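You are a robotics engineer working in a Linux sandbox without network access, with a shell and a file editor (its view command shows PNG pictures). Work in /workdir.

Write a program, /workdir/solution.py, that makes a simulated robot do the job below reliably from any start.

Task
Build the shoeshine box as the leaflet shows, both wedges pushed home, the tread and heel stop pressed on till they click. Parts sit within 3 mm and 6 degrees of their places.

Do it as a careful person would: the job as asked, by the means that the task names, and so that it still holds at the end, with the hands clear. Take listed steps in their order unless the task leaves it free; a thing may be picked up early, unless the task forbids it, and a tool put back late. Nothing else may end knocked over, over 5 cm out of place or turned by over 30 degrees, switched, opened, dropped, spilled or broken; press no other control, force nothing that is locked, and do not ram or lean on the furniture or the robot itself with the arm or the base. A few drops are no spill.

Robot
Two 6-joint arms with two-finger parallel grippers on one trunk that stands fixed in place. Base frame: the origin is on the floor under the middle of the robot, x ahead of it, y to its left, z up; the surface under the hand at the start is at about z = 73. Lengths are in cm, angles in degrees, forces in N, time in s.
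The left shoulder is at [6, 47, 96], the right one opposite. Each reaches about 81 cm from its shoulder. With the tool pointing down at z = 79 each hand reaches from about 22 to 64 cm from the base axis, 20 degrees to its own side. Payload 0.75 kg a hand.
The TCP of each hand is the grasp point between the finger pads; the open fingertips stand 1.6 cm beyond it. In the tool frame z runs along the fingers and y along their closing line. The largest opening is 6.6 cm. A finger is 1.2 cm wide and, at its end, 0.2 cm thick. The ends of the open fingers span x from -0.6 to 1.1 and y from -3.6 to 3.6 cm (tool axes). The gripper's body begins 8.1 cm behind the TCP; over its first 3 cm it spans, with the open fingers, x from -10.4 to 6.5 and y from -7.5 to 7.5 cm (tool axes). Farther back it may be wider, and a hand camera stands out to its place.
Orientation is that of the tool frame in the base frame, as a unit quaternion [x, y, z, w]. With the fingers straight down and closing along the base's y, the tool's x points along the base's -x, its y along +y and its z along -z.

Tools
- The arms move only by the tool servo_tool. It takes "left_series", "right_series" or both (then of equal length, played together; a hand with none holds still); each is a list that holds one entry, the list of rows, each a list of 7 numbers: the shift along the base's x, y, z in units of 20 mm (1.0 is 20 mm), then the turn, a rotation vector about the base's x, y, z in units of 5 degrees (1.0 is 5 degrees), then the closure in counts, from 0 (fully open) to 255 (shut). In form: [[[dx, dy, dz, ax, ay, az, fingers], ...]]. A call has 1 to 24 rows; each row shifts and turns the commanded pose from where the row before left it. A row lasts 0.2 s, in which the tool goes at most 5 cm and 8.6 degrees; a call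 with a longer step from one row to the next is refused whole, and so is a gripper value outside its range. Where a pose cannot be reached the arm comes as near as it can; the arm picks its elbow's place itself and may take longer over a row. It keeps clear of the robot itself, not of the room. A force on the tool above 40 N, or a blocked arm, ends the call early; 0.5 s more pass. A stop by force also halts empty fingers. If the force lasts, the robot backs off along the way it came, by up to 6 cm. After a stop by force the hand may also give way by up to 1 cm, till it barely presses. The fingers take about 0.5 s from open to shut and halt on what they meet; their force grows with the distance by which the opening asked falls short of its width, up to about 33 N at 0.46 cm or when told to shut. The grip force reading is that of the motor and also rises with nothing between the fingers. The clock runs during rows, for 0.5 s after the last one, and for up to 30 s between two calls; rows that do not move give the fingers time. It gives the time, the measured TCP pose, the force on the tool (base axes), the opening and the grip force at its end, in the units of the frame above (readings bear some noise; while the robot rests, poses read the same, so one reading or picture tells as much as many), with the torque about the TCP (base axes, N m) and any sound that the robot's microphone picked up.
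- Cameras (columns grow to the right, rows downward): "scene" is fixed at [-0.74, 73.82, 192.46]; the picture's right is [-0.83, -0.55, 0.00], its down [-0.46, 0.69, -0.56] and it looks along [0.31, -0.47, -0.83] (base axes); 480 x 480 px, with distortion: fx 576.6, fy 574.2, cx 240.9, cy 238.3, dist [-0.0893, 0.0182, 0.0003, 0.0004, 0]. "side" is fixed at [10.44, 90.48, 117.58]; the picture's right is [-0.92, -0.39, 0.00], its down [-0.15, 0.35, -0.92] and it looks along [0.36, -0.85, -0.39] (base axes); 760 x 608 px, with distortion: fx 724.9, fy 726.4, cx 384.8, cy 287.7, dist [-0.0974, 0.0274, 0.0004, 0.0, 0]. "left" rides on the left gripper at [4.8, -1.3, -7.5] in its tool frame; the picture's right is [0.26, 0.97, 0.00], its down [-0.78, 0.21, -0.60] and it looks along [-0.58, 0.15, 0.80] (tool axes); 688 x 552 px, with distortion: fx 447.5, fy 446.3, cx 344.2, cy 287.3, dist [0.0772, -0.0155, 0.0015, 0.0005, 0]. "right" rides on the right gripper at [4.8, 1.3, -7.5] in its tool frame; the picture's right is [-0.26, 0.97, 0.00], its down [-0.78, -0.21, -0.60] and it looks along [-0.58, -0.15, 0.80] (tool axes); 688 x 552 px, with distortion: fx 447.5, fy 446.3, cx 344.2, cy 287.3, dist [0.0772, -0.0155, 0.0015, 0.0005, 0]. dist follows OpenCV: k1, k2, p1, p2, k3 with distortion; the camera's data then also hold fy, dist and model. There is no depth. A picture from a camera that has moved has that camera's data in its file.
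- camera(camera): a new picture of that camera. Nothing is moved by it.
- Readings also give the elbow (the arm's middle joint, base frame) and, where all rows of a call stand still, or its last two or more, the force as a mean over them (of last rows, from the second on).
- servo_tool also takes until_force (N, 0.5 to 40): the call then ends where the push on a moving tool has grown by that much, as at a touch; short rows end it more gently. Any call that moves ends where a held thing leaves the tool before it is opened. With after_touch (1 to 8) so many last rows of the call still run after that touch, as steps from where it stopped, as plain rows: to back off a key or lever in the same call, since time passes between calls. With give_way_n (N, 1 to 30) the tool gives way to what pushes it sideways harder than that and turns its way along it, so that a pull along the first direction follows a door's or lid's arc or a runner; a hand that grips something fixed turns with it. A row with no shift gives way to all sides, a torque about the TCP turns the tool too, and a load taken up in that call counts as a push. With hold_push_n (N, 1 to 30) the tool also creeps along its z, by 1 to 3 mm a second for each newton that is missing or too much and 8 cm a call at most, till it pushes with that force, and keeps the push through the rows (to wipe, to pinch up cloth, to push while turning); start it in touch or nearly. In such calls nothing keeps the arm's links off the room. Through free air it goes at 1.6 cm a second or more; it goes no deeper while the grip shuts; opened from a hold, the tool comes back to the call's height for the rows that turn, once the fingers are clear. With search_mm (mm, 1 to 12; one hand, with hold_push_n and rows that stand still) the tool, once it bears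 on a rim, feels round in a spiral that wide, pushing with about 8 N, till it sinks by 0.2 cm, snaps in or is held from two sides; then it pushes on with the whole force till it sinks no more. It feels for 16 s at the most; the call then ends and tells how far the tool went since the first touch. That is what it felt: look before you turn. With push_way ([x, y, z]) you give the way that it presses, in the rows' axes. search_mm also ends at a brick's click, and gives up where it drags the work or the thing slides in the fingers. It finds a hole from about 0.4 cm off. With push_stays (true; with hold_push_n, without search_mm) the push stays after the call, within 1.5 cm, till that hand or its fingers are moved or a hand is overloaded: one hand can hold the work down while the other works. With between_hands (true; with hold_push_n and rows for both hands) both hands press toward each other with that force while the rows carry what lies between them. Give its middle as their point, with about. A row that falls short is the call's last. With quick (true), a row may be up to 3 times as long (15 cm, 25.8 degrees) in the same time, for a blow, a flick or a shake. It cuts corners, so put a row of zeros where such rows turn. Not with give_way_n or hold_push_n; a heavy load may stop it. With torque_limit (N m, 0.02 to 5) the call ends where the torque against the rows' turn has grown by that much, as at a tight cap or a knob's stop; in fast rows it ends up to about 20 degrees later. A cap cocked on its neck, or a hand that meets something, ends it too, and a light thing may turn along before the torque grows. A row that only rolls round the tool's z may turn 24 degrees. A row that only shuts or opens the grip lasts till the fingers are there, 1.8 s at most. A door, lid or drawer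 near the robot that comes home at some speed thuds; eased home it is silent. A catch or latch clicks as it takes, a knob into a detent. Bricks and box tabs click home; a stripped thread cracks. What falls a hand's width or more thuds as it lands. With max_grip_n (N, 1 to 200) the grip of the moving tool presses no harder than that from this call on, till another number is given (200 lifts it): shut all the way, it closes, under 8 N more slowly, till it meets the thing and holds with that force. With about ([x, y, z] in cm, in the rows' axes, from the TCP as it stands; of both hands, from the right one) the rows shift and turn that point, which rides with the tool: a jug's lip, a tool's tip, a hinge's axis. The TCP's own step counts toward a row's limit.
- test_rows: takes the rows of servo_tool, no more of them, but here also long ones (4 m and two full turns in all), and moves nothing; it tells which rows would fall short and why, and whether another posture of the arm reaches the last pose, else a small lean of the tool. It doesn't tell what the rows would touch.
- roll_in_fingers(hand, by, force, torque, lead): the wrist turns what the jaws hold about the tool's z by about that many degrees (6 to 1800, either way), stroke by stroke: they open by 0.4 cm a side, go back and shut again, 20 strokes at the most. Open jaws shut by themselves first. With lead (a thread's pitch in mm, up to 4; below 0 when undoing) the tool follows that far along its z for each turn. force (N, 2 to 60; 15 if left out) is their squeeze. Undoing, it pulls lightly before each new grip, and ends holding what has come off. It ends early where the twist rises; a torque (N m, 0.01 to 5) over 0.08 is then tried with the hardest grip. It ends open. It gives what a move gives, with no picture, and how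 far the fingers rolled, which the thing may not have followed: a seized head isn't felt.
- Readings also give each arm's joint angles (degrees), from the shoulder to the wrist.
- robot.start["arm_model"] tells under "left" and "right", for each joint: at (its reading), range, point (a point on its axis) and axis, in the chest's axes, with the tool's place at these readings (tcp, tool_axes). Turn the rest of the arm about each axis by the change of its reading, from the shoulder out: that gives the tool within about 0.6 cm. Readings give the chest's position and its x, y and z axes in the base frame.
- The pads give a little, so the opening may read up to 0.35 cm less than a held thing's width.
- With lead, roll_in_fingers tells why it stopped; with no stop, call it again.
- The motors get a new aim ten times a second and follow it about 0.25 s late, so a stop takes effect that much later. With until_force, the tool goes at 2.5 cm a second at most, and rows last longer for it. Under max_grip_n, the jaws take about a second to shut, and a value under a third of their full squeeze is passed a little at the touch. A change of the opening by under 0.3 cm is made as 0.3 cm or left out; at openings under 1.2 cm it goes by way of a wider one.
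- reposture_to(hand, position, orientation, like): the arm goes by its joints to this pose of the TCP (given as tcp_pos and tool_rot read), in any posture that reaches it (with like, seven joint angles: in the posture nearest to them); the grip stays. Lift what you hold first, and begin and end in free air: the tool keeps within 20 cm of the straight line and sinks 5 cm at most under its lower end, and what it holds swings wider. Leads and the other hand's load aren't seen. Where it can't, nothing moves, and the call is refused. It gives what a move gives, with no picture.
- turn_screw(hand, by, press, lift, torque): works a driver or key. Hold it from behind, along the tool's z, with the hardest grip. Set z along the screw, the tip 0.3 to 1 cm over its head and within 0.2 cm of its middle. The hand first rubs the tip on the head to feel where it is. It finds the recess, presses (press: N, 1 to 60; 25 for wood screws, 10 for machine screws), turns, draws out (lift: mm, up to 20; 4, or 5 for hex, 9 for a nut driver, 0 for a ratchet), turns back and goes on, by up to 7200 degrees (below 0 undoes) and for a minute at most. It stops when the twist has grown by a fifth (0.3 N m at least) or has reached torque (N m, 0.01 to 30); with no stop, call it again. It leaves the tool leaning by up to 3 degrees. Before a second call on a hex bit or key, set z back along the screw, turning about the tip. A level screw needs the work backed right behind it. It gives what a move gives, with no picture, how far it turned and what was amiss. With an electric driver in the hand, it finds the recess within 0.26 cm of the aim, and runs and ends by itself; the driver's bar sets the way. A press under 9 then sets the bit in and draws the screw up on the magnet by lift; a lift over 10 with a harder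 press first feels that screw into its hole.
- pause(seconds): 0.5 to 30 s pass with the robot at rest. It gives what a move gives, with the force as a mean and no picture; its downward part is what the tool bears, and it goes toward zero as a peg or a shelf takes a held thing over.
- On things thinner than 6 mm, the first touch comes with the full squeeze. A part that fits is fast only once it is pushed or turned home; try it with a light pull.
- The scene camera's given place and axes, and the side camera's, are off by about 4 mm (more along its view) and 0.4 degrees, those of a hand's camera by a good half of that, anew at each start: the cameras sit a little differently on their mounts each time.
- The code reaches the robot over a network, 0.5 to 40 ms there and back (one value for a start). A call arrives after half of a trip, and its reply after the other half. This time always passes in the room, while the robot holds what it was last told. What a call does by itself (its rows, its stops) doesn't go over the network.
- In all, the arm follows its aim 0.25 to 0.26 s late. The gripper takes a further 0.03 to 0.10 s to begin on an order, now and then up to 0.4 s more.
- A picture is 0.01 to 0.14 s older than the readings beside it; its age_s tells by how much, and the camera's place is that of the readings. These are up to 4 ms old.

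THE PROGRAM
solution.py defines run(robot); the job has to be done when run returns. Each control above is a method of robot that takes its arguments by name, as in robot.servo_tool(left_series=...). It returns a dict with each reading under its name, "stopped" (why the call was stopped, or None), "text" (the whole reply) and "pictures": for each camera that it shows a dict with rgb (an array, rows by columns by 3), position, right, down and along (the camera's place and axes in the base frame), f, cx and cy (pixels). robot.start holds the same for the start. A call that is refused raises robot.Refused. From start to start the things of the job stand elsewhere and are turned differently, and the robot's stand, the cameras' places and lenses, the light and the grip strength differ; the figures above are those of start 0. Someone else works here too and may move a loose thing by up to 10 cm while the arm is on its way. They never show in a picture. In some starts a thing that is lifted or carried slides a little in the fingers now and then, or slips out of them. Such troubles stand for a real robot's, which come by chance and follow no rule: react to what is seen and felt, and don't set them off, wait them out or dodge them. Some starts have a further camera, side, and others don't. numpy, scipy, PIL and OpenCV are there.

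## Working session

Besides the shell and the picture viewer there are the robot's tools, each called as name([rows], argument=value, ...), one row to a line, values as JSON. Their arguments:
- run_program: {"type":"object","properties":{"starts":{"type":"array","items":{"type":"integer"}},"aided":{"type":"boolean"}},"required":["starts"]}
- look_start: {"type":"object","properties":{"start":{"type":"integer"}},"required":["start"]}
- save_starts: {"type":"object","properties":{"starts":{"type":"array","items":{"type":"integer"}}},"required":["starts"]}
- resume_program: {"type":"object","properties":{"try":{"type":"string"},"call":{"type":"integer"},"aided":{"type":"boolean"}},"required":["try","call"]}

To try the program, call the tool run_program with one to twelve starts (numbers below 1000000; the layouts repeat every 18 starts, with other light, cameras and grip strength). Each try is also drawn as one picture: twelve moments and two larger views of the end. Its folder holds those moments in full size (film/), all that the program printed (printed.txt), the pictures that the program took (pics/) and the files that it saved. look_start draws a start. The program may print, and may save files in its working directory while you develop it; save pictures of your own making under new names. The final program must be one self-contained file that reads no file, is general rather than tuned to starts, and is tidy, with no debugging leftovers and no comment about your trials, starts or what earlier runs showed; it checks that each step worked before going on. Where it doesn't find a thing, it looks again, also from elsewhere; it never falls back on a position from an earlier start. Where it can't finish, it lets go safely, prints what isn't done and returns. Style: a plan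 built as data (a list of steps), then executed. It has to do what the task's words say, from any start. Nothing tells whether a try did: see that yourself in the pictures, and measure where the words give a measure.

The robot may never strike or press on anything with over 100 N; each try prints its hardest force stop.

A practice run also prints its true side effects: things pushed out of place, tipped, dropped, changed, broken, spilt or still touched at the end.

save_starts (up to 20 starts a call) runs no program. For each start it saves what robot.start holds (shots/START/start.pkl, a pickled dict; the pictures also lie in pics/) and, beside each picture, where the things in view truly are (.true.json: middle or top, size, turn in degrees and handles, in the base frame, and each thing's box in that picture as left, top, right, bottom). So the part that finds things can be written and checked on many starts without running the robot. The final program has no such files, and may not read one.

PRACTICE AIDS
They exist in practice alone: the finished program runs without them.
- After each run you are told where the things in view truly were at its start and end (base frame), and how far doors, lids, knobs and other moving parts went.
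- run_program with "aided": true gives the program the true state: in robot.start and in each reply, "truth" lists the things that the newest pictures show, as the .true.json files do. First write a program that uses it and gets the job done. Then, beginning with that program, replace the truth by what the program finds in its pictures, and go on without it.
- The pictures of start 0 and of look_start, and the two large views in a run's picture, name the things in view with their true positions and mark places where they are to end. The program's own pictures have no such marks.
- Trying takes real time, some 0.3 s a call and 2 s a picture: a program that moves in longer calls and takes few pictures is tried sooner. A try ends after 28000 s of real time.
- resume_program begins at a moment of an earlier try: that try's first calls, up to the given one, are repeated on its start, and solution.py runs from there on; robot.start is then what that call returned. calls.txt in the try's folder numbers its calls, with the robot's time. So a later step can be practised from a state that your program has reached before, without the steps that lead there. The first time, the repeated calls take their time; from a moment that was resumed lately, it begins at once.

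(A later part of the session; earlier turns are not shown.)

```bash
cd /workdir && python - <<'EOF'
exec(open('/tmp/ed.py').read())
sub('25','+ 0.03 * way[0].pose[2, 2]','+ 0.02 * way[0].pose[2, 2]')
EOF
timeout 500 python /tmp/t1.py 2>&1 | grep -v "hint wedge\|scan wedge\|found wedge"; python dev/final.py; cat dev/final.py; wc solution.py
```

```text
871 [812, 815, 826, 830, 832, 836, 837, 840, 843, 845, 855, 856, 859, 862, 866, 869, 871] {((44.2, -26.9, 73.8), 0), ((39.8, 14.2, 90.6), 1), ((39.9, 14.2, 90.6), 1), ((40.0, 12.8, 90.6), 0), ((26.4, 2.4, 73.8), 0), ((46.0, -21.2, 73.8), 0), ((40.4, 9.9, 90.4), 0), ((40.1, 12.7, 90.7), 0), ((40.1, 12.8, 90.6), 0)}
    [26.4, 2.4, 73.8] 0 (array([26.64,  2.49, 73.74]), array([0.  , 0.01, 1.  ])) 0.4
    [26.4, 2.4, 73.8] 0 (array([26.64,  2.49, 73.75]), array([0.  , 0.01, 1.  ])) 0.4
    [44.2, -26.9, 73.8] 0 (array([ 46.48, -20.99,  73.74]), array([-0.,  0.,  1.])) 3.7
    [44.2, -26.9, 73.8] 0 (array([ 46.48, -20.99,  73.74]), array([-0.,  0.,  1.])) 4.0
    [46.0, -21.2, 73.8] 0 (array([ 46.48, -20.99,  73.74]), array([-0.,  0.,  1.])) 0.5
    [46.0, -21.2, 73.8] 0 (array([ 46.48, -20.99,  73.74]), array([-0.,  0.,  1.])) 0.5
877 [873, 875, 877] {((40.4, 9.9, 90.4), 0), ((46.0, -21.2, 73.8), 0)}
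    [46.0, -21.2, 73.8] 0 (array([ 46.48, -21.05,  73.75]), array([ 0., -0.,  1.])) 0.4
    [46.0, -21.2, 73.8] 0 (array([ 46.48, -21.05,  73.75]), array([ 0., -0.,  1.])) 0.4
919 [914, 917, 919] {((40.4, 9.9, 90.4), 0), ((34.7, -24.4, 73.5), 90)}
    [34.7, -24.4, 73.5] 90 (array([ 35.24, -24.36,  73.46]), array([-0.  , -1.  ,  0.02])) 4.5
    [34.7, -24.4, 73.5] 90 (array([ 35.24, -24.36,  73.46]), array([-0.  , -1.  ,  0.02])) 4.7
948 [942, 945, 948] {((40.4, 9.9, 90.4), 0), ((42.5, -26.1, 73.4), 172)}
    [42.5, -26.1, 73.4] 172 (array([ 43.1 , -25.87,  73.3 ]), array([-0.14,  0.01, -0.99])) 5.7
    [42.5, -26.1, 73.4] 172 (array([ 43.1 , -25.87,  73.28]), array([-0.14,  0.01, -0.99])) 5.0
unused attr missing
154444 bytes 3079 lines; over 120: 0 over 130: 0
import glob, re, ast, builtins
src=''.join(open(f).read() for f in sorted(glob.glob('/workdir/src/*.py')))
src=''.join(l for l in src.splitlines(True) if not re.match(r'\s*(note|checkpoint)\(',l))
assert 'note(' not in src and 'checkpoint' not in src and 'traceback' not in src
tree=ast.parse(src); open('/workdir/solution.py','w').write(src)
names=[n for n in ast.walk(tree) if isinstance(n,ast.Name)]; attrs={n.attr for n in ast.walk(tree) if isinstance(n,ast.Attribute) and isinstance(n.ctx,ast.Load)}
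loaded={n.id for n in names if isinstance(n.ctx,ast.Load)}
for n in ast.walk(tree):
    if isinstance(n,(ast.FunctionDef,ast.ClassDef)) and n.name not in loaded|attrs|{'run'} and not n.name.startswith('__'): print('unused def',n.name)
    if isinstance(n,ast.FunctionDef):
        st={m.id for m in ast.walk(n) if isinstance(m,ast.Name) and isinstance(m.ctx,ast.Store)}|{a.arg for a in n.args.args}
        ld={m.id for m in ast.walk(n) if isinstance(m,ast.Name) and isinstance(m.ctx,ast.Load)}
        if st-ld-{'_','self'}: print('unused in',n.name,st-ld-{'_','self'})
    if isinstance(n,(ast.Import,ast.ImportFrom)):
        for a in n.names:
            if (a.asname or a.name) not in loaded: print('unused import',a.name)
    if isinstance(n,ast.Attribute) and isinstance(n.ctx,ast.Store) and n.attr not in attrs: print('unused attr',n.attr)
for n in tree.body:
    if isinstance(n,ast.Assign):
        for m in ast.walk(n):
            if isinstance(m,ast.Name) and isinstance(m.ctx,ast.Store) and m.id not in loaded: print('unused const',m.id)
print(len(src),'bytes',len(src.splitlines()),'lines; over 120:',sum(len(l)>120 for l in src.splitlines()),'over 130:',sum(len(l)>130 for l in src.splitlines()))
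  3079  19033 154444 solution.py
```

run_program(starts=[116,117,118,119,120,121,122,123,124])

```text
start 116: the program ran to its end; ended at 2922 s after 1296 calls; force stops 0; side effects: shine wedge1 is still touched; picture: runs/031_start116/film.png
truly, at the start (base frame, cm): box floor middle [58.4, 6.8, 73.8], turned 169.0 degrees; red side board middle [33.6, 27.2, 77.3], turned -90.0 degrees; red side board middle [39.0, 27.2, 77.3], turned -90.0 degrees; divider middle [44.4, 27.2, 77.3], turned -90.0 degrees; divider middle [49.8, 27.2, 77.3], turned -90.0 degrees; end board middle [55.2, 27.2, 83.2], turned -90.0 degrees; end board middle [60.6, 27.2, 83.2], turned -90.0 degrees; bridge board middle [35.1, -9.1, 73.7], turned -82.0 degrees; red wedge middle [50.6, -21.2, 73.8], turned 55.0 degrees; pillar middle [50.9, -27.4, 75.8], turned -95.0 degrees; red wedge middle [44.9, -27.7, 73.8], turned -18.0 degrees; pillar middle [57.4, -44.6, 76.1], turned -93.0 degrees; footrest middle [32.9, -40.8, 73.6], turned -67.0 degrees; brass heel stop middle [43.8, -47.6, 75.1], turned -159.0 degrees; rubber tread middle [30.7, -39.9, 75.0], turned -70.0 degrees; fittings board middle [52.0, -42.3, 74.2], turned -93.0 degrees
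truly, at the end (base frame, cm): box floor middle [40.5, -3.4, 73.8], turned 95.0 degrees; red side board middle [34.4, -4.0, 78.2], turned 95.0 degrees; red side board middle [46.7, -2.9, 78.2], turned 95.0 degrees; divider middle [40.9, -7.2, 78.2], turned 5.0 degrees; divider middle [40.2, 0.3, 78.2], turned 5.0 degrees; end board middle [41.6, -14.8, 83.0], turned -175.0 degrees; end board middle [39.5, 8.0, 82.9], turned -175.0 degrees; bridge board middle [40.6, -3.4, 88.9], turned 95.0 degrees; red wedge middle [37.1, 11.0, 90.1], turned 108.0 degrees; pillar middle [50.9, -27.4, 75.8], turned -95.0 degrees; red wedge middle [29.0, -51.1, 109.4], turned -10.0 degrees; pillar middle [57.4, -44.6, 76.1], turned -93.0 degrees; footrest middle [32.9, -40.8, 73.6], turned -67.0 degrees; brass heel stop middle [43.8, -47.6, 75.1], turned -159.0 degrees; rubber tread middle [30.7, -39.9, 75.0], turned -70.0 degrees; timer knob middle [34.5, 48.0, 73.9], turned -40.0 degrees
put in the wedge no. 1: the wedge does not sit right
put in the wedge no. 1: something is in the way of the right hand
put in the wedge no. 1: something is in the way of the right hand
put in the wedge no. 1: something is in the way of the right hand
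put in the wedge no. 1: something is in the way of the right hand
put in the wedge no. 1: the box is not where it was
not done: put in the wedge no. 1
not done: put in the wedge no. 2
not done: push the wedges home
not done: put in the pillar no. 1
not done: put in the pillar no. 2
not done: put in the footrest
not done: put in the tread
not done: put in the heel stop
not done: press on the tread and the heel stop

start 117: the program ran to its end; ended at 2575 s after 1181 calls; force stops 0; side effects: none; picture: runs/031_start117/film.png
truly, at the start (base frame, cm): box floor middle [48.0, 9.0, 73.8], turned -103.0 degrees; red side board middle [30.5, 39.6, 77.3], turned -86.0 degrees; red side board middle [35.9, 40.0, 77.3], turned -86.0 degrees; divider middle [41.3, 40.3, 77.3], turned -86.0 degrees; divider middle [46.7, 40.7, 77.3], turned -86.0 degrees; end board middle [52.1, 41.0, 83.2], turned -86.0 degrees; end board middle [57.4, 41.4, 83.2], turned -86.0 degrees; bridge board middle [25.3, 6.0, 73.7], turned -88.0 degrees; red wedge middle [34.6, -26.1, 73.8], turned -106.0 degrees; pillar middle [35.4, -13.4, 75.8], turned 41.0 degrees; red wedge middle [34.8, -35.0, 73.8], turned 60.0 degrees; pillar middle [57.4, -10.0, 75.8], turned 42.0 degrees; footrest middle [27.5, -29.0, 73.6], turned -90.0 degrees; brass heel stop middle [54.7, -23.3, 75.1], turned 149.0 degrees; rubber tread middle [34.4, -5.1, 73.8], turned -1.0 degrees; board stand middle [44.0, 40.5, 74.6], turned -86.0 degrees
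truly, at the end (base frame, cm): box floor middle [41.4, 3.8, 73.8], turned -86.0 degrees; red side board middle [35.3, 3.4, 78.2], turned 94.0 degrees; red side board middle [47.7, 4.2, 78.2], turned 94.0 degrees; divider middle [41.7, 0.0, 78.2], turned 4.0 degrees; divider middle [41.3, 7.6, 78.2], turned -176.0 degrees; end board middle [40.7, 15.3, 82.9], turned 4.0 degrees; end board middle [42.2, -7.7, 82.9], turned -176.0 degrees; bridge board middle [41.5, 3.8, 88.9], turned 94.0 degrees; red wedge middle [40.7, 15.6, 90.4], turned 93.0 degrees; pillar middle [41.1, 8.9, 91.3], turned -5.0 degrees; red wedge middle [42.2, -8.0, 90.4], turned -86.0 degrees; pillar middle [41.9, -1.1, 91.3], turned 93.0 degrees; footrest middle [41.5, 3.9, 93.6], turned 94.0 degrees; brass heel stop middle [42.0, -3.7, 94.5], turned -86.0 degrees; rubber tread middle [41.1, 8.9, 94.2], turned -86.0 degrees; timer knob middle [29.5, 63.0, 73.9], turned -40.0 degrees

start 118: the program ran to its end; ended at 3064 s after 1413 calls; force stops 0; side effects: none; picture: runs/031_start118/film.png
truly, at the start (base frame, cm): box floor middle [49.5, 2.0, 73.8], turned -90.0 degrees; red side board middle [36.1, 33.0, 77.3], turned -105.0 degrees; red side board middle [41.3, 31.6, 77.3], turned -105.0 degrees; divider middle [46.5, 30.2, 77.3], turned -105.0 degrees; divider middle [51.7, 28.8, 77.3], turned -105.0 degrees; end board middle [56.9, 27.5, 83.2], turned -105.0 degrees; end board middle [62.2, 26.1, 83.2], turned -105.0 degrees; bridge board middle [30.5, -2.2, 73.7], turned -85.0 degrees; red wedge middle [39.2, -18.7, 73.8], turned 96.0 degrees; pillar middle [61.8, -11.6, 75.8], turned 95.0 degrees; red wedge middle [54.7, -17.4, 73.8], turned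 165.0 degrees; pillar middle [58.1, -32.6, 76.1], turned -85.0 degrees; footrest middle [29.8, -30.5, 73.6], turned -95.0 degrees; brass heel stop middle [40.2, -23.0, 74.1], turned -72.0 degrees; rubber tread middle [30.6, -18.7, 74.8], turned 136.0 degrees; board stand middle [49.1, 29.5, 74.6], turned -105.0 degrees
truly, at the end (base frame, cm): box floor middle [44.8, 2.5, 73.8], turned -84.0 degrees; red side board middle [38.7, 1.9, 78.2], turned 96.0 degrees; red side board middle [51.0, 3.2, 78.2], turned -84.0 degrees; divider middle [44.5, 6.3, 78.2], turned 6.0 degrees; divider middle [45.2, -1.3, 78.2], turned 6.0 degrees; end board middle [43.7, 14.0, 82.9], turned 6.0 degrees; end board middle [45.9, -8.9, 82.9], turned -174.0 degrees; bridge board middle [44.8, 2.6, 88.9], turned -84.0 degrees; red wedge middle [43.6, 14.3, 90.4], turned 96.0 degrees; pillar middle [45.3, -2.4, 91.3], turned 72.0 degrees; red wedge middle [46.0, -9.2, 90.4], turned -85.0 degrees; pillar middle [44.3, 7.6, 91.3], turned 1.0 degrees; footrest middle [44.8, 2.7, 93.6], turned 96.0 degrees; brass heel stop middle [45.6, -4.9, 94.5], turned -84.0 degrees; rubber tread middle [44.3, 7.6, 94.2], turned 96.0 degrees; timer knob middle [34.5, 58.0, 73.9], turned -40.0 degrees
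put in the footrest: the right arm stopped: stopped in row 8 (right hand): the held thing left the tool; the commanded pose is now the measured one
put in the heel stop: the right arm stopped: stopped in row 7 (right hand): the held thing left the tool; the commanded pose is now the measured one

start 119: the program ran to its end; ended at 2567 s after 1161 calls; force stops 0; side effects: none; picture: runs/031_start119/film.png
truly, at the start (base frame, cm): box floor middle [54.5, 4.1, 73.8], turned 7.0 degrees; red side board middle [34.6, 28.8, 77.3], turned -77.0 degrees; red side board middle [39.8, 30.0, 77.3], turned -77.0 degrees; divider middle [45.1, 31.2, 77.3], turned -77.0 degrees; divider middle [50.4, 32.4, 77.3], turned -77.0 degrees; end board middle [55.6, 33.6, 83.2], turned -77.0 degrees; end board middle [60.9, 34.8, 83.2], turned -77.0 degrees; bridge board middle [25.9, -3.6, 73.7], turned -84.0 degrees; red wedge middle [58.9, -15.1, 73.8], turned 50.0 degrees; pillar middle [41.2, -15.5, 75.8], turned -104.0 degrees; red wedge middle [35.2, -28.8, 73.8], turned -84.0 degrees; pillar middle [34.5, -9.3, 75.8], turned -83.0 degrees; footrest middle [26.1, -37.8, 73.6], turned -91.0 degrees; brass heel stop middle [24.3, -23.0, 73.7], turned 177.0 degrees; rubber tread middle [33.9, -18.7, 73.8], turned 15.0 degrees; board stand middle [47.7, 31.8, 74.6], turned -77.0 degrees
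truly, at the end (base frame, cm): box floor middle [41.9, -0.3, 73.8], turned 87.0 degrees; red side board middle [35.8, 0.0, 78.2], turned 87.0 degrees; red side board middle [48.1, -0.6, 78.2], turned 87.0 degrees; divider middle [41.7, -4.1, 78.2], turned -3.0 degrees; divider middle [42.2, 3.4, 78.2], turned -3.0 degrees; end board middle [41.3, -11.8, 82.9], turned 177.0 degrees; end board middle [42.5, 11.2, 83.0], turned 177.0 degrees; bridge board middle [42.0, -0.3, 88.9], turned -93.0 degrees; red wedge middle [42.5, 11.5, 90.4], turned 88.0 degrees; pillar middle [42.2, 4.8, 91.3], turned -17.0 degrees; red wedge middle [41.3, -12.1, 90.4], turned -93.0 degrees; pillar middle [41.8, -5.2, 91.3], turned -101.0 degrees; footrest middle [41.9, -0.2, 93.6], turned 88.0 degrees; brass heel stop middle [41.7, -7.8, 94.5], turned -93.0 degrees; rubber tread middle [42.1, 4.8, 94.2], turned 88.0 degrees; timer knob middle [29.5, 53.0, 73.9], turned -40.0 degrees

start 120: the program ran to its end; ended at 2839 s after 1333 calls; force stops 0; side effects: none; picture: runs/031_start120/film.png
truly, at the start (base frame, cm): box floor middle [51.0, -3.9, 73.8], turned 85.0 degrees; red side board middle [33.1, 27.1, 77.3], turned -92.0 degrees; red side board middle [38.5, 26.9, 77.3], turned -92.0 degrees; divider middle [43.9, 26.7, 77.3], turned -92.0 degrees; divider middle [49.3, 26.5, 77.3], turned -92.0 degrees; end board middle [54.7, 26.3, 83.2], turned -92.0 degrees; end board middle [60.1, 26.0, 83.2], turned -92.0 degrees; bridge board middle [30.9, -5.8, 73.7], turned -82.0 degrees; red wedge middle [39.5, -23.8, 73.8], turned -113.0 degrees; pillar middle [48.0, -25.9, 75.8], turned 114.0 degrees; red wedge middle [50.8, -56.1, 73.8],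 turned 123.0 degrees; pillar middle [33.2, -26.7, 75.8], turned -10.0 degrees; footrest middle [28.8, -42.8, 73.6], turned 65.0 degrees; brass heel stop middle [42.5, -24.5, 73.7], turned -67.0 degrees; rubber tread middle [38.4, -37.3, 74.7], turned 103.0 degrees; board stand middle [46.6, 26.6, 74.6], turned -92.0 degrees
truly, at the end (base frame, cm): box floor middle [41.8, -2.4, 73.8], turned 88.0 degrees; red side board middle [35.6, -2.2, 78.2], turned 88.0 degrees; red side board middle [48.0, -2.7, 78.2], turned -92.0 degrees; divider middle [41.6, -6.3, 78.2], turned -2.0 degrees; divider middle [42.0, 1.3, 78.2], turned -2.0 degrees; end board middle [41.3, -13.9, 82.9], turned 178.0 degrees; end board middle [42.3, 9.1, 82.9], turned 178.0 degrees; bridge board middle [41.8, -2.4, 88.9], turned -93.0 degrees; red wedge middle [42.2, 9.4, 90.4], turned 88.0 degrees; pillar middle [42.1, 2.6, 91.3], turned 33.0 degrees; red wedge middle [41.3, -14.2, 90.4], turned -92.0 degrees; pillar middle [41.6, -7.4, 91.3], turned 151.0 degrees; footrest middle [41.9, -2.3, 93.6], turned 87.0 degrees; brass heel stop middle [41.6, -9.9, 94.5], turned -92.0 degrees; rubber tread middle [42.1, 2.7, 94.2], turned -92.0 degrees; timer knob middle [29.5, 48.0, 73.9], turned -40.0 degrees
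put in the footrest: the right arm stopped: stopped in row 4 (right hand): the held thing left the tool; the commanded pose is now the measured one

start 121: the program ran to its end; ended at 2963 s after 1348 calls; force stops 0; side effects: none; picture: runs/031_start121/film.png
truly, at the start (base frame, cm): box floor middle [60.9, 12.7, 73.8], turned 87.0 degrees; red side board middle [35.9, 41.9, 77.3], turned -95.0 degrees; red side board middle [41.2, 41.4, 77.3], turned -95.0 degrees; divider middle [46.6, 40.9, 77.3], turned -95.0 degrees; divider middle [52.0, 40.4, 77.3], turned -95.0 degrees; end board middle [57.4, 39.9, 83.2], turned -95.0 degrees; end board middle [62.7, 39.4, 83.2], turned -95.0 degrees; bridge board middle [42.8, 4.9, 73.7], turned -82.0 degrees; red wedge middle [35.4, -15.1, 73.8], turned -172.0 degrees; pillar middle [55.7, -39.3, 75.8], turned 11.0 degrees; red wedge middle [49.4, -40.9, 73.8], turned 105.0 degrees; pillar middle [51.8, -6.9, 75.8], turned 115.0 degrees; footrest middle [39.8, -28.7, 73.6], turned 115.0 degrees; brass heel stop middle [41.3, -21.0, 74.1], turned 18.0 degrees; rubber tread middle [40.6, 6.3, 74.7], turned 136.0 degrees; board stand middle [49.3, 40.7, 74.6], turned -95.0 degrees
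truly, at the end (base frame, cm): box floor middle [48.4, 3.2, 73.8], turned 95.0 degrees; red side board middle [42.2, 2.7, 78.2], turned 95.0 degrees; red side board middle [54.6, 3.7, 78.2], turned 95.0 degrees; divider middle [48.1, 7.0, 78.2], turned 5.0 degrees; divider middle [48.7, -0.6, 78.2], turned -175.0 degrees; end board middle [49.3, -8.3, 82.9], turned 5.0 degrees; end board middle [47.4, 14.7, 83.0], turned -175.0 degrees; bridge board middle [48.4, 3.2, 88.9], turned 95.0 degrees; red wedge middle [47.4, 15.0, 90.4], turned 95.0 degrees; pillar middle [48.0, 8.2, 91.3], turned -2.0 degrees; red wedge middle [49.4, -8.6, 90.4], turned -86.0 degrees; pillar middle [48.8, -1.7, 91.3], turned 104.0 degrees; footrest middle [48.5, 3.2, 93.6], turned 95.0 degrees; brass heel stop middle [49.1, -4.3, 94.5], turned -85.0 degrees; rubber tread middle [48.0, 8.2, 94.2], turned 95.0 degrees; timer knob middle [39.5, 63.0, 73.9], turned -40.0 degrees

start 122: the program ran to its end; ended at 3328 s after 1508 calls; force stops 0; side effects: none; picture: runs/031_start122/film.png
truly, at the start (base frame, cm): box floor middle [47.6, 15.0, 73.8], turned 180.0 degrees; red side board middle [20.8, 40.6, 77.3], turned -95.0 degrees; red side board middle [26.2, 40.1, 77.3], turned -95.0 degrees; divider middle [31.6, 39.6, 77.3], turned -95.0 degrees; divider middle [37.0, 39.1, 77.3], turned -95.0 degrees; end board middle [42.4, 38.6, 83.2], turned -95.0 degrees; end board middle [47.7, 38.1, 83.2], turned -95.0 degrees; bridge board middle [23.6, 3.5, 73.7], turned -93.0 degrees; red wedge middle [44.9, -0.8, 73.8], turned -95.0 degrees; pillar middle [32.0, -13.7, 75.8], turned -154.0 degrees; red wedge middle [29.6, -36.6, 73.8], turned -151.0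 degrees; pillar middle [29.5, -23.3, 75.8], turned -95.0 degrees; footrest middle [20.6, -26.5, 73.6], turned -97.0 degrees; brass heel stop middle [49.6, -19.9, 75.1], turned 85.0 degrees; rubber tread middle [35.8, -5.5, 73.8], turned -92.0 degrees; board stand middle [34.3, 39.4, 74.6], turned -95.0 degrees
truly, at the end (base frame, cm): box floor middle [40.2, 3.8, 73.8], turned -89.0 degrees; red side board middle [34.1, 3.7, 78.2], turned -89.0 degrees; red side board middle [46.5, 4.0, 78.2], turned 91.0 degrees; divider middle [40.2, 7.6, 78.2], turned -179.0 degrees; divider middle [40.4, 0.0, 78.2], turned 1.0 degrees; end board middle [40.5, -7.7, 82.9], turned 1.0 degrees; end board middle [40.0, 15.3, 82.9], turned -179.0 degrees; bridge board middle [40.2, 3.8, 88.9], turned -89.0 degrees; red wedge middle [39.9, 15.7, 90.4], turned 92.0 degrees; pillar middle [40.0, 8.8, 91.3], turned 161.0 degrees; red wedge middle [40.4, -8.0, 90.4], turned -89.0 degrees; pillar middle [40.3, -1.1, 91.3], turned -16.0 degrees; footrest middle [40.1, 3.9, 93.6], turned 91.0 degrees; brass heel stop middle [40.3, -3.7, 94.5], turned -89.0 degrees; rubber tread middle [40.0, 8.9, 94.2], turned 91.0 degrees; blue shoe nozzle middle [46.5, 60.3, 78.9], turned -90.0 degrees
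put in the end board no. 2: the left arm stopped: stopped in row 14 (left hand): the held thing left the tool; the commanded pose is now the measured one
put in the end board no. 2: the left arm stopped: stopped in row 6 (left hand): the held thing left the tool; the commanded pose is now the measured one
put in the end board no. 2: the left arm stopped: stopped in row 6 (left hand): the held thing left the tool; the commanded pose is now the measured one

start 123: the program ran to its end; ended at 3126 s after 1396 calls; force stops 0; side effects: none; picture: runs/031_start123/film.png
truly, at the start (base frame, cm): box floor middle [49.5, 7.0, 73.8], turned -90.0 degrees; red side board middle [38.1, 37.1, 77.3], turned -82.0 degrees; red side board middle [43.4, 37.8, 77.3], turned -82.0 degrees; divider middle [48.8, 38.6, 77.3], turned -82.0 degrees; divider middle [54.1, 39.3, 77.3], turned -82.0 degrees; end board middle [59.5, 40.0, 83.2], turned -82.0 degrees; end board middle [64.8, 40.8, 83.2], turned -82.0 degrees; bridge board middle [24.7, -1.0, 73.7], turned -90.0 degrees; red wedge middle [36.1, -5.1, 73.8], turned -88.0 degrees; pillar middle [49.5, -11.8, 75.8], turned -154.0 degrees; red wedge middle [33.5, -38.1, 73.8], turned 26.0 degrees; pillar middle [58.4, -34.0, 75.8], turned 9.0 degrees; footrest middle [25.1, -28.8, 73.6], turned -95.0 degrees; brass heel stop middle [46.7, -31.7, 75.1], turned 8.0 degrees; rubber tread middle [43.9, 1.4, 75.5], turned 75.0 degrees; board stand middle [51.5, 38.9, 74.6], turned -82.0 degrees
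truly, at the end (base frame, cm): box floor middle [41.1, 1.3, 73.8], turned -86.0 degrees; red side board middle [34.9, 0.9, 78.2], turned -86.0 degrees; red side board middle [47.3, 1.8, 78.2], turned -86.0 degrees; divider middle [41.4, -2.5, 78.2], turned -176.0 degrees; divider middle [40.9, 5.1, 78.2], turned 4.0 degrees; end board middle [40.4, 12.8, 82.9], turned 4.0 degrees; end board middle [41.9, -10.1, 82.9], turned -176.0 degrees; bridge board middle [41.1, 1.4, 88.9], turned -86.0 degrees; red wedge middle [40.3, 13.2, 90.4], turned 94.0 degrees; pillar middle [40.7, 6.3, 91.3], turned -145.0 degrees; red wedge middle [41.9, -10.5, 90.4], turned -87.0 degrees; pillar middle [41.4, -3.6, 91.3], turned -16.0 degrees; footrest middle [41.0, 1.4, 93.6], turned 94.0 degrees; brass heel stop middle [41.6, -6.2, 94.5], turned -87.0 degrees; rubber tread middle [40.7, 6.4, 94.2], turned 94.0 degrees; timer knob middle [29.5, 63.0, 73.9], turned -40.0 degrees
lay the floor ready: the wedge is not where it was
put in the end board no. 2: the left arm stopped: stopped in row 6 (left hand): the held thing left the tool; the commanded pose is now the measured one
put in the footrest: the right arm stopped: stopped in row 5 (right hand): the held thing left the tool; the commanded pose is now the measured one

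start 124: the program ran to its end; ended at 2928 s after 1310 calls; force stops 0; side effects: none; picture: runs/031_start124/film.png
truly, at the start (base frame, cm): box floor middle [42.7, -7.0, 73.8], turned -86.0 degrees; red side board middle [33.3, 30.4, 77.3], turned -101.0 degrees; red side board middle [38.6, 29.4, 77.3], turned -101.0 degrees; divider middle [43.9, 28.4, 77.3], turned -101.0 degrees; divider middle [49.2, 27.3, 77.3], turned -101.0 degrees; end board middle [54.5, 26.3, 83.2], turned -101.0 degrees; end board middle [59.8, 25.3, 83.2], turned -101.0 degrees; bridge board middle [28.6, -7.9, 73.7], turned -93.0 degrees; red wedge middle [22.7, -18.5, 73.8], turned 96.0 degrees; pillar middle [57.7, -4.9, 75.8], turned -9.0 degrees; red wedge middle [31.9, -45.0, 73.8], turned 84.0 degrees; pillar middle [53.5, -40.3, 76.1], turned -88.0 degrees; footrest middle [26.3, -36.4, 73.6], turned -94.0 degrees; brass heel stop middle [48.9, -14.7, 75.4], turned 39.0 degrees; rubber tread middle [31.8, -41.3, 74.2], turned -25.0 degrees; fittings board middle [47.9, -38.5, 74.2], turned -88.0 degrees
truly, at the end (base frame, cm): box floor middle [42.7, -0.2, 73.8], turned -86.0 degrees; red side board middle [36.5, -0.6, 78.2], turned 94.0 degrees; red side board middle [48.9, 0.3, 78.2], turned -86.0 degrees; divider middle [42.5, 3.6, 78.2], turned 4.0 degrees; divider middle [43.0, -4.0, 78.2], turned 4.0 degrees; end board middle [41.9, 11.3, 82.9], turned -176.0 degrees; end board middle [43.6, -11.6, 82.9], turned -176.0 degrees; bridge board middle [42.8, -0.2, 88.9], turned -86.0 degrees; red wedge middle [41.9, 11.6, 90.4], turned 94.0 degrees; pillar middle [43.2, -5.1, 91.3], turned 17.0 degrees; red wedge middle [43.6, -11.9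, 90.4], turned -86.0 degrees; pillar middle [42.4, 4.9, 91.3], turned -103.0 degrees; footrest middle [42.8, 0.0, 93.6], turned 94.0 degrees; brass heel stop middle [43.4, -7.6, 94.5], turned -86.0 degrees; rubber tread middle [42.5, 4.9, 94.2], turned -86.0 degrees; timer knob middle [29.5, 53.0, 73.9], turned -40.0 degrees
put in the end board no. 1: the box is not where it was
```

```bash
cd /workdir && cp solution.py dev/final_031.py; ls runs/031_start116 runs/031_start116/film; ls runs/031_start116/pics | wc -l; ls runs/031_start116/pics | tail -5; head -c 1500 runs/031_start116/calls.txt; grep -n "stopped\|block" runs/031_start116/calls.txt | head -20; cat src/30_motion.py
```

```text
runs/031_start116:
calls.txt
film
film.png
pics
printed.txt
solution.py

runs/031_start116/film:
00_0s.png
01_61s.png
02_157s.png
03_262s.png
04_434s.png
05_674s.png
06_1030s.png
07_1275s.png
08_1576s.png
09_1940s.png
10_2387s.png
11_2922s.png
676
991_right.png
994_right.json
994_right.png
997_right.json
997_right.png
1 1.4 s servo_tool
2 5.2 s servo_tool
3 5.9 s reposture_to
4 8.3 s servo_tool
5 12.0 s servo_tool
6 12.8 s reposture_to
7 15.3 s servo_tool
8 15.4 s camera
9 20.7 s servo_tool
10 23.1 s servo_tool
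11 23.1 s camera
12 25.7 s servo_tool
13 25.7 s camera
14 29.1 s servo_tool
15 29.1 s camera
16 31.3 s servo_tool
17 31.3 s camera
18 33.9 s servo_tool
19 33.9 s camera
20 39.3 s servo_tool
21 41.2 s servo_tool
22 41.3 s camera
23 45.8 s servo_tool
24 45.9 s camera
25 49.4 s servo_tool
26 49.5 s camera
27 54.0 s servo_tool
28 54.1 s camera
29 57.1 s servo_tool
30 57.1 s camera
31 61.0 s servo_tool
32 63.6 s servo_tool
33 63.6 s camera
34 69.0 s servo_tool
35 71.3 s servo_tool
36 71.4 s camera
37 74.0 s servo_tool
38 74.0 s camera
39 77.4 s servo_tool
40 77.4 s camera
41 79.6 s servo_tool
42 79.6 s camera
43 82.2 s servo_tool
44 82.2 s camera
45 87.6 s servo_tool
46 89.5 s servo_tool
47 89.6 s camera
48 94.2 s servo_tool
49 94.2 s camera
50 97.8 s servo_tool
51 97.8 s camera
52 102.4 s servo_tool
53 102.4 s camera
54 105.4 s servo_tool
55 105.4 s camera
56 109.4 s servo_tool
57 144.8 s servo_tool
58 146.8 s servo_tool
59 146.8 s camera
60 152.3 s servo_tool
61 157.1 s servo_tool
62 157.1 s camera
63 162.5 s servo_tool
64 164.1 s servo_tool
65 164.1 s camera
66 175.3 s servo_tool
67 177.1 s servo_tool
68 182.6 s servo_tool
69 182.7 s camera
70 186.5 s servo_tool
71 186.5 s camera
72 192.0 s servo_tool
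73 196.9 s servo_tool
74 197.0 s camera
75 207.7 s servo_tool
76 207.7 s camera
77 2

# ---------------------------------------------------------------- driving the soft arms

SAG = np.array([(0.05, -0.36, 0.04, 0, -0.05, 0), (0, 1.74, 0.85, 2.3, 1.8, 0)])
FRICTION = np.array([(0.08, 0.07, 0.31, 0.08, 0.12, 0.08), (0, 0.84, 0.14, 0, 0, 0)])
STIFFNESS = np.array([1.25, 6.8, 8.0, 1.05, 2.0, 0.5])
WIDEST = 6.6
ROW_UNITS = np.array([2, 2, 2, 5, 5, 5])


class Arm:
    """What is known of one arm: its readings, the pose it was last told, and what it holds."""

    def __init__(self, side, calibration):
        self.side, self.calibration, self.nominal = side, calibration, Linkage(side)
        self.q = self.opening = self.aim = self.held = self.grasp = self.grip = self.squeezed = None
        self.closure, self.trim, self.adrift, self.tries = 0, np.zeros(6), True, 0

    @property
    def linkage(self):
        return self.calibration[self.side]

    @property
    def tool(self):
        return self.linkage.forward(self.q)

    @property
    def slipped(self):
        return self.opening < max(self.squeezed - 0.7, self.squeezed / 2)

    @property
    def hold(self):
        """The grasp with which the part is truly held."""
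        return replace(self.grip, pose=inverse(self.grasp))

    def solve(self, tool):
        return self.linkage.solve(tool)

    def read(self, reply):
        rotation = Rotation.from_quat(reply[self.side + "_tool_rot"]).as_matrix()
        self.q = self.nominal.solve(frame(rotation, reply[self.side + "_tcp_pos"]))
        joints = np.delete(reply[self.side + "_joint angles"], 2)
        if not np.abs(self.q - joints).max() < 0.3:
            self.q = joints
        self.opening = reply[self.side + "_opening"]
        if self.held:
            self.held.pose = self.tool @ self.grasp

    def aim_for(self, q, way=0.0):
        """The pose to ask for, so that joints that are going this way (-1 to 1 each) come to read q."""
        load = -self.nominal.twists(q, carry(self.nominal.forward(q), -12 * Z))[2]
        lag = SAG[0] + SAG[1] * load - way * (FRICTION[0] + FRICTION[1] * np.abs(load)) + self.trim
        return self.nominal.forward(q - lag)

    def aim_to_push(self, tool, force):
        """The pose to ask for, so that the fingertips push with a force while the tool stands in a pose."""
        q = self.solve(tool)
        torques = np.degrees(self.linkage.twists(q, carry(tool, TIP * Z))[:3]).T @ force / 100
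        return self.aim_for(q + torques / STIFFNESS, np.clip((self.solve(shifted(tool, unit(force))) - q) / 0.4, -1, 1))

    def aims_along(self, path, dwell):
        """Aims for a path of joint angles that make up for sag and friction, and then rest on its end."""
        way, aims = np.zeros(6), []
        for step, q in zip(np.diff(np.vstack([self.q, path]), axis=0), path):
            way = np.clip(way + step / 0.2, -1, 1)
            aims.append(self.aim_for(q, way))
        return aims + aims[-1:] * dwell + [self.aim_for(path[-1])]

    def rows_to(self, aims):
        rows = []
        for aim in aims:
            for pose in between(self.aim, aim, 4.8, 8.3):
                rows.append([*(twist_to(self.aim, pose) / ROW_UNITS).tolist(), self.closure])
                self.aim = pose
        return rows


class Rig:
    """The robot's controls, with the readings kept up to date."""

    def __init__(self, robot):
        self.robot = robot
        self.calibration = {side: Linkage(side) for side in SIDES}
        self.arms = {side: Arm(side, self.calibration) for side in SIDES}
        self.reply, self.snaps = robot.start, 0
        for arm in self.arms.values():
            arm.read(robot.start)
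            arm.aim = arm.aim_for(arm.q)

    def other(self, arm):
        return next(a for a in self.arms.values() if a is not arm)

    def call(self, control, **arguments):
        try:
            self.reply = getattr(self.robot, control)(**arguments)
        except self.robot.Refused as refusal:
            raise Trouble(f"{control} was refused: {refusal}") from refusal
        for arm in self.arms.values():
            arm.read(self.reply)
        self.snaps += str(self.reply.get("heard")).count("snap")
        note("  heard", self.reply["heard"]) if self.reply.get("heard") else None
        return self.reply

    def picture(self, arm):
        picture = self.robot.camera(camera=arm.side)["pictures"][arm.side]
        return View(arm.side, picture, {a.side: (a.q, a.opening) for a in self.arms.values()}, self.calibration)

    def play(self, aims, **options):
        """Sends each arm through its aims. Returns why it was cut short, if it was."""
        series = {arm: arm.rows_to(poses) for arm, poses in aims.items()}
        count = max(map(len, series.values()))
        for arm, rows in series.items():
            rows += [[0] * 6 + [arm.closure]] * (count - len(rows))
        for first in range(0, count, 24):
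            reply = self.call("servo_tool", **{f"{arm.side}_series": [rows[first:first + 24]]
                                               for arm, rows in series.items()}, **options)
            short = reply["stopped"] or next((key for key in reply if "out of reach" in key), None)
            if short:
                for arm in series:
                    arm.aim, arm.adrift = arm.nominal.forward(arm.q), True
                return short
        return None

    def anchor(self, arm):
        """Makes the pose that the arm was last told known exactly."""
        aim = arm.aim_for(arm.q)
        self.call("reposture_to", hand=arm.side, position=aim[:3, 3].tolist(),
                  orientation=Rotation.from_matrix(aim[:3, :3]).as_quat().tolist())
        arm.aim, arm.adrift = aim, False

    def follow(self, arm, path, dwell=0):
        """Goes along a path of joint angles on which nothing should stop the arm."""
        short = self.play({arm: arm.aims_along(path, dwell)})
        if short:
            raise Trouble(f"the {arm.side} arm stopped: {short}")

    def line(self, arm, goal, step=1.0, start=None):
        """Joint angles along the straight way of the tool to a goal."""
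        path = arm.solve(between(arm.tool if start is None else start, goal, step, 3 * step))
        if np.isnan(path).any():
            raise Trouble(f"the {arm.side} arm is too short")
        return path

    def slide(self, arm, goal, step=1.0):
        self.follow(arm, self.line(arm, goal, step), dwell=2)

    def settle(self, arm, goal, point=None, within=(0.1, 0.1, 0.15), step=1.0, tries=5):
        """Slides to a goal in free air, and corrects till a point that rides with the tool is where it should be."""
        local, trim = np.zeros(3) if point is None else carry(inverse(arm.tool), point), arm.trim
        misses = [0]
        for _ in range(tries):
            self.slide(arm, goal, step)
            misses.append(apart(arm.tool, goal)[0])
            if min(misses[-2:]) > 0.85 or self.reply[arm.side + "_wrist_force"][2] > 18:
                arm.trim = trim
                self.slide(arm, arm.tool)
                raise Trouble(f"something is in the way of the {arm.side} hand")
            arm.trim = arm.trim + 0.45 * np.clip(arm.q - arm.solve(goal), -1, 1)
            if (np.abs(carry(arm.tool, local) - carry(goal, local)) < within).all():
                return

    def grip(self, arm, opening):
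        closure = int(np.clip(round(255 * (1 - opening / WIDEST)), 0, 255))
        if closure != arm.closure:
            arm.closure = closure
            self.play({arm: [arm.aim] * 2})
```

View /workdir/runs/031_start116/film.png

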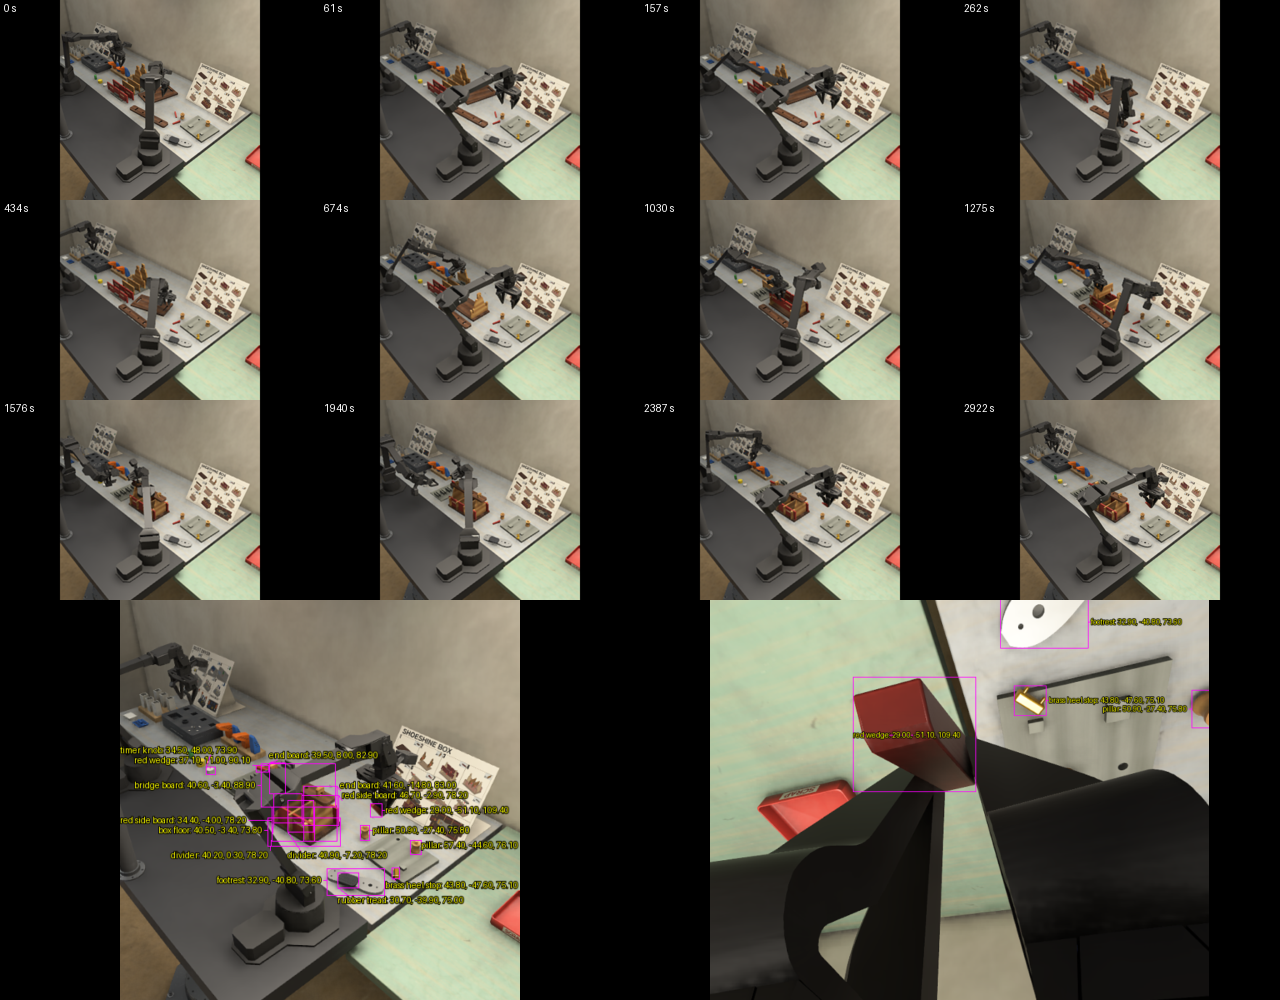

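```bash
cd /workdir && cat > dev/pics.py <<'EOF'
# python dev/pics.py RUN first last cols scale  -> contact sheet of the program's pictures of a clean run
import sys,glob,os,cv2,numpy as np
run,a,b,cols,scale=sys.argv[1],int(sys.argv[2]),int(sys.argv[3]),int(sys.argv[4]),float(sys.argv[5])
fs=sorted((int(os.path.basename(f).split('_')[0]),f) for f in glob.glob(f'/workdir/runs/{run}/pics/*.png'))
ims=[]
for n,f in fs:
    if a<=n<=b:
        im=cv2.resize(cv2.imread(f)[::-1,::-1].copy(),None,fx=scale,fy=scale,interpolation=cv2.INTER_AREA)
        cv2.putText(im,os.path.basename(f)[:-4],(3,16),0,0.55,(0,0,255),2); ims.append(im)
while len(ims)%cols: ims.append(ims[0]*0)
cv2.imwrite('/tmp/a.png',np.vstack([np.hstack(ims[k:k+cols]) for k in range(0,len(ims),cols)])); print(len(ims))
EOF
awk '$2>1600 && $4=="camera"{printf "%s:%d ",$1,$2}' runs/031_start116/calls.txt; cat runs/031_start116/pics/997_right.json | head -c 600
```

```text
709:1614 713:1626 715:1629 721:1639 722:1639 725:1648 728:1657 739:1673 740:1673 744:1686 748:1698 760:1716 761:1716 764:1727 768:1740 779:1757 780:1757 784:1770 788:1783 802:1802 803:1802 807:1815 811:1827 827:1852 828:1852 832:1865 836:1878 852:1904 853:1904 856:1912 859:1921 860:1921 861:1922 864:1933 868:1945 871:1953 876:1968 879:1975 881:1978 883:1982 885:1985 887:1988 890:1995 892:2000 894:2003 896:2008 898:2011 902:2018 905:2027 907:2029 909:2033 911:2035 913:2038 916:2046 918:2050 920:2054 922:2058 924:2062 927:2101 930:2110 933:2119 936:2128 951:2166 954:2174 957:2181 966:2205 969:2213 971:2216 973:2219 975:2222 977:2225 980:2233 982:2237 984:2241 986:2245 988:2249 992:2263 1002:2280 1004:2284 1006:2288 1008:2294 1019:2316 1022:2323 1026:2336 1036:2363 1039:2370 1041:2373 1043:2376 1045:2379 1047:2382 1050:2389 1052:2393 1054:2397 1056:2402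 1058:2405 1062:2420 1071:2434 1073:2436 1075:2440 1078:2447 1089:2470 1092:2478 1094:2482 1104:2509 1107:2517 1109:2520 1111:2524 1113:2527 1115:2530 1118:2538 1120:2543 1122:2546 1124:2551 1126:2554 1130:2574 1141:2595 1144:2602 1146:2606 1149:2613 1160:2635 1163:2643 1165:2647 1175:2675 1178:2683 1180:2685 1182:2688 1184:2691 1186:2693 1189:2701 1191:2705 1193:2709 1195:2714 1197:2717 1201:2742 1210:2756 1212:2760 1215:2766 1218:2774 1229:2796 1232:2803 1235:2811 1246:2826 1247:2826 1249:2829 1251:2831 1253:2834 1266:2853 1267:2853 1269:2856 1272:2864 1284:2883 1285:2883 1288:2892 1291:2901 {"position": [36.95, -24.05, 79.29], "right": [0.5218, 0.811, 0.2646], "down": [-0.0976, -0.2514, 0.963], "along": [0.8474, -0.5283, -0.052], "f": 447.5, "cx": 344.2, "cy": 287.3, "fy": 446.3, "dist": [0.0772, -0.0155, 0.0015, 0.0005, 0], "model": "radial", "age_s": 0.033}
```

```bash
cd /workdir && python dev/pics.py 031_start116 709 871 6 0.42
```

```text
36
```

View /tmp/a.png

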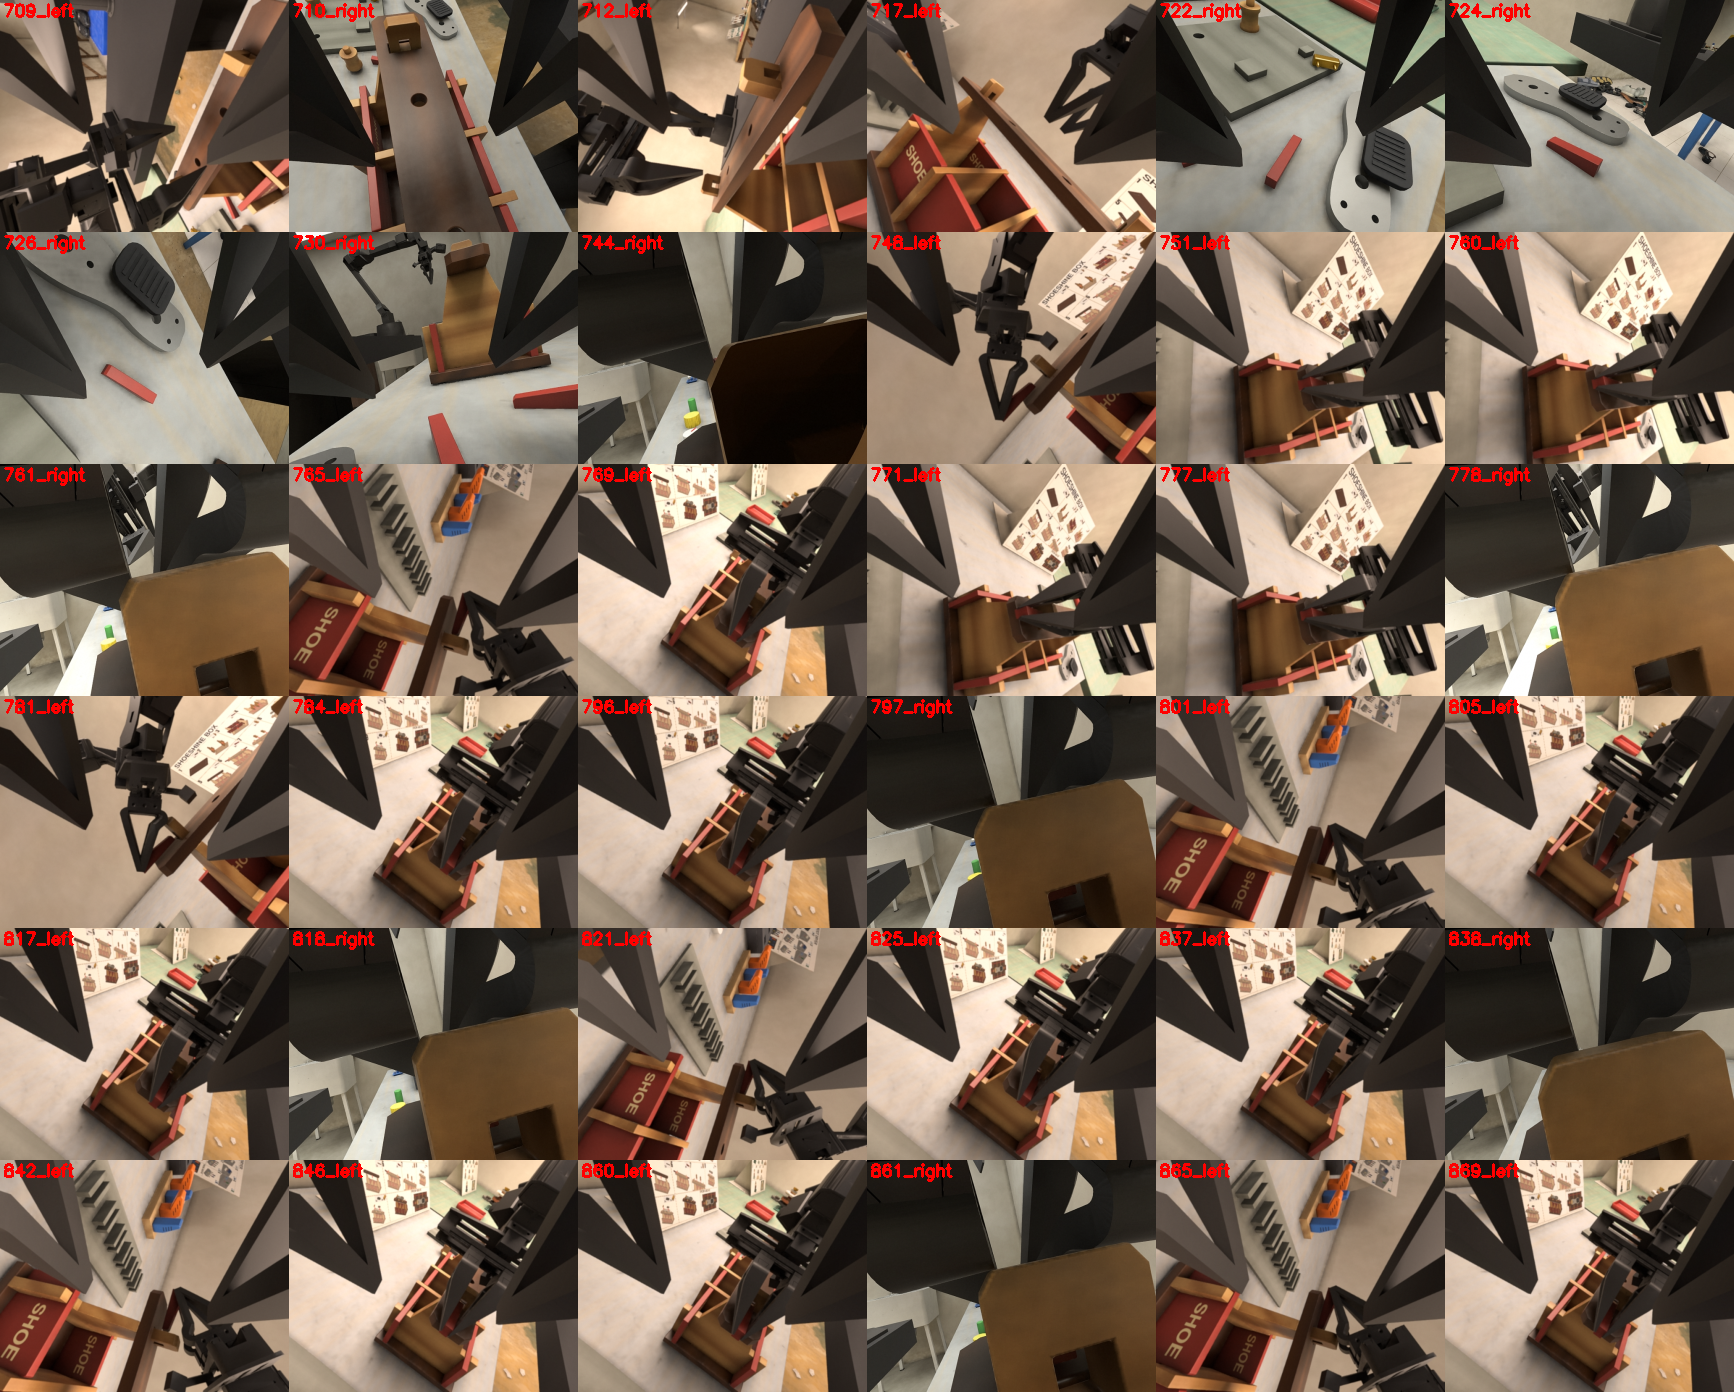

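```bash
cd /workdir && python - <<'EOF'
import cv2,numpy as np
R='runs/031_start116/pics/'
items=[('748_left',(330,410)),('765_left',(450,370)),('781_left',(370,370)),('801_left',(470,370)),('821_left',(440,350)),('842_left',(440,350)),('865_left',(440,350)),('751_left',(400,350)),('769_left',(380,380))]
ims=[]
for n,(x,y) in items:
    im=cv2.imread(R+n+'.png')[::-1,::-1]; im=cv2.copyMakeBorder(im,100,100,100,100,0)
    c=im[y:y+200,x:x+200]; c=cv2.resize((255*(c/255)**0.6).astype(np.uint8),None,fx=2.6,fy=2.6,interpolation=cv2.INTER_CUBIC); cv2.putText(c,n,(3,20),0,.7,(0,0,255),2); ims.append(c)
cv2.imwrite('/tmp/a.png',np.vstack([np.hstack(ims[k:k+3]) for k in (0,3,6)]))
EOF
```

```text
(no output)
```

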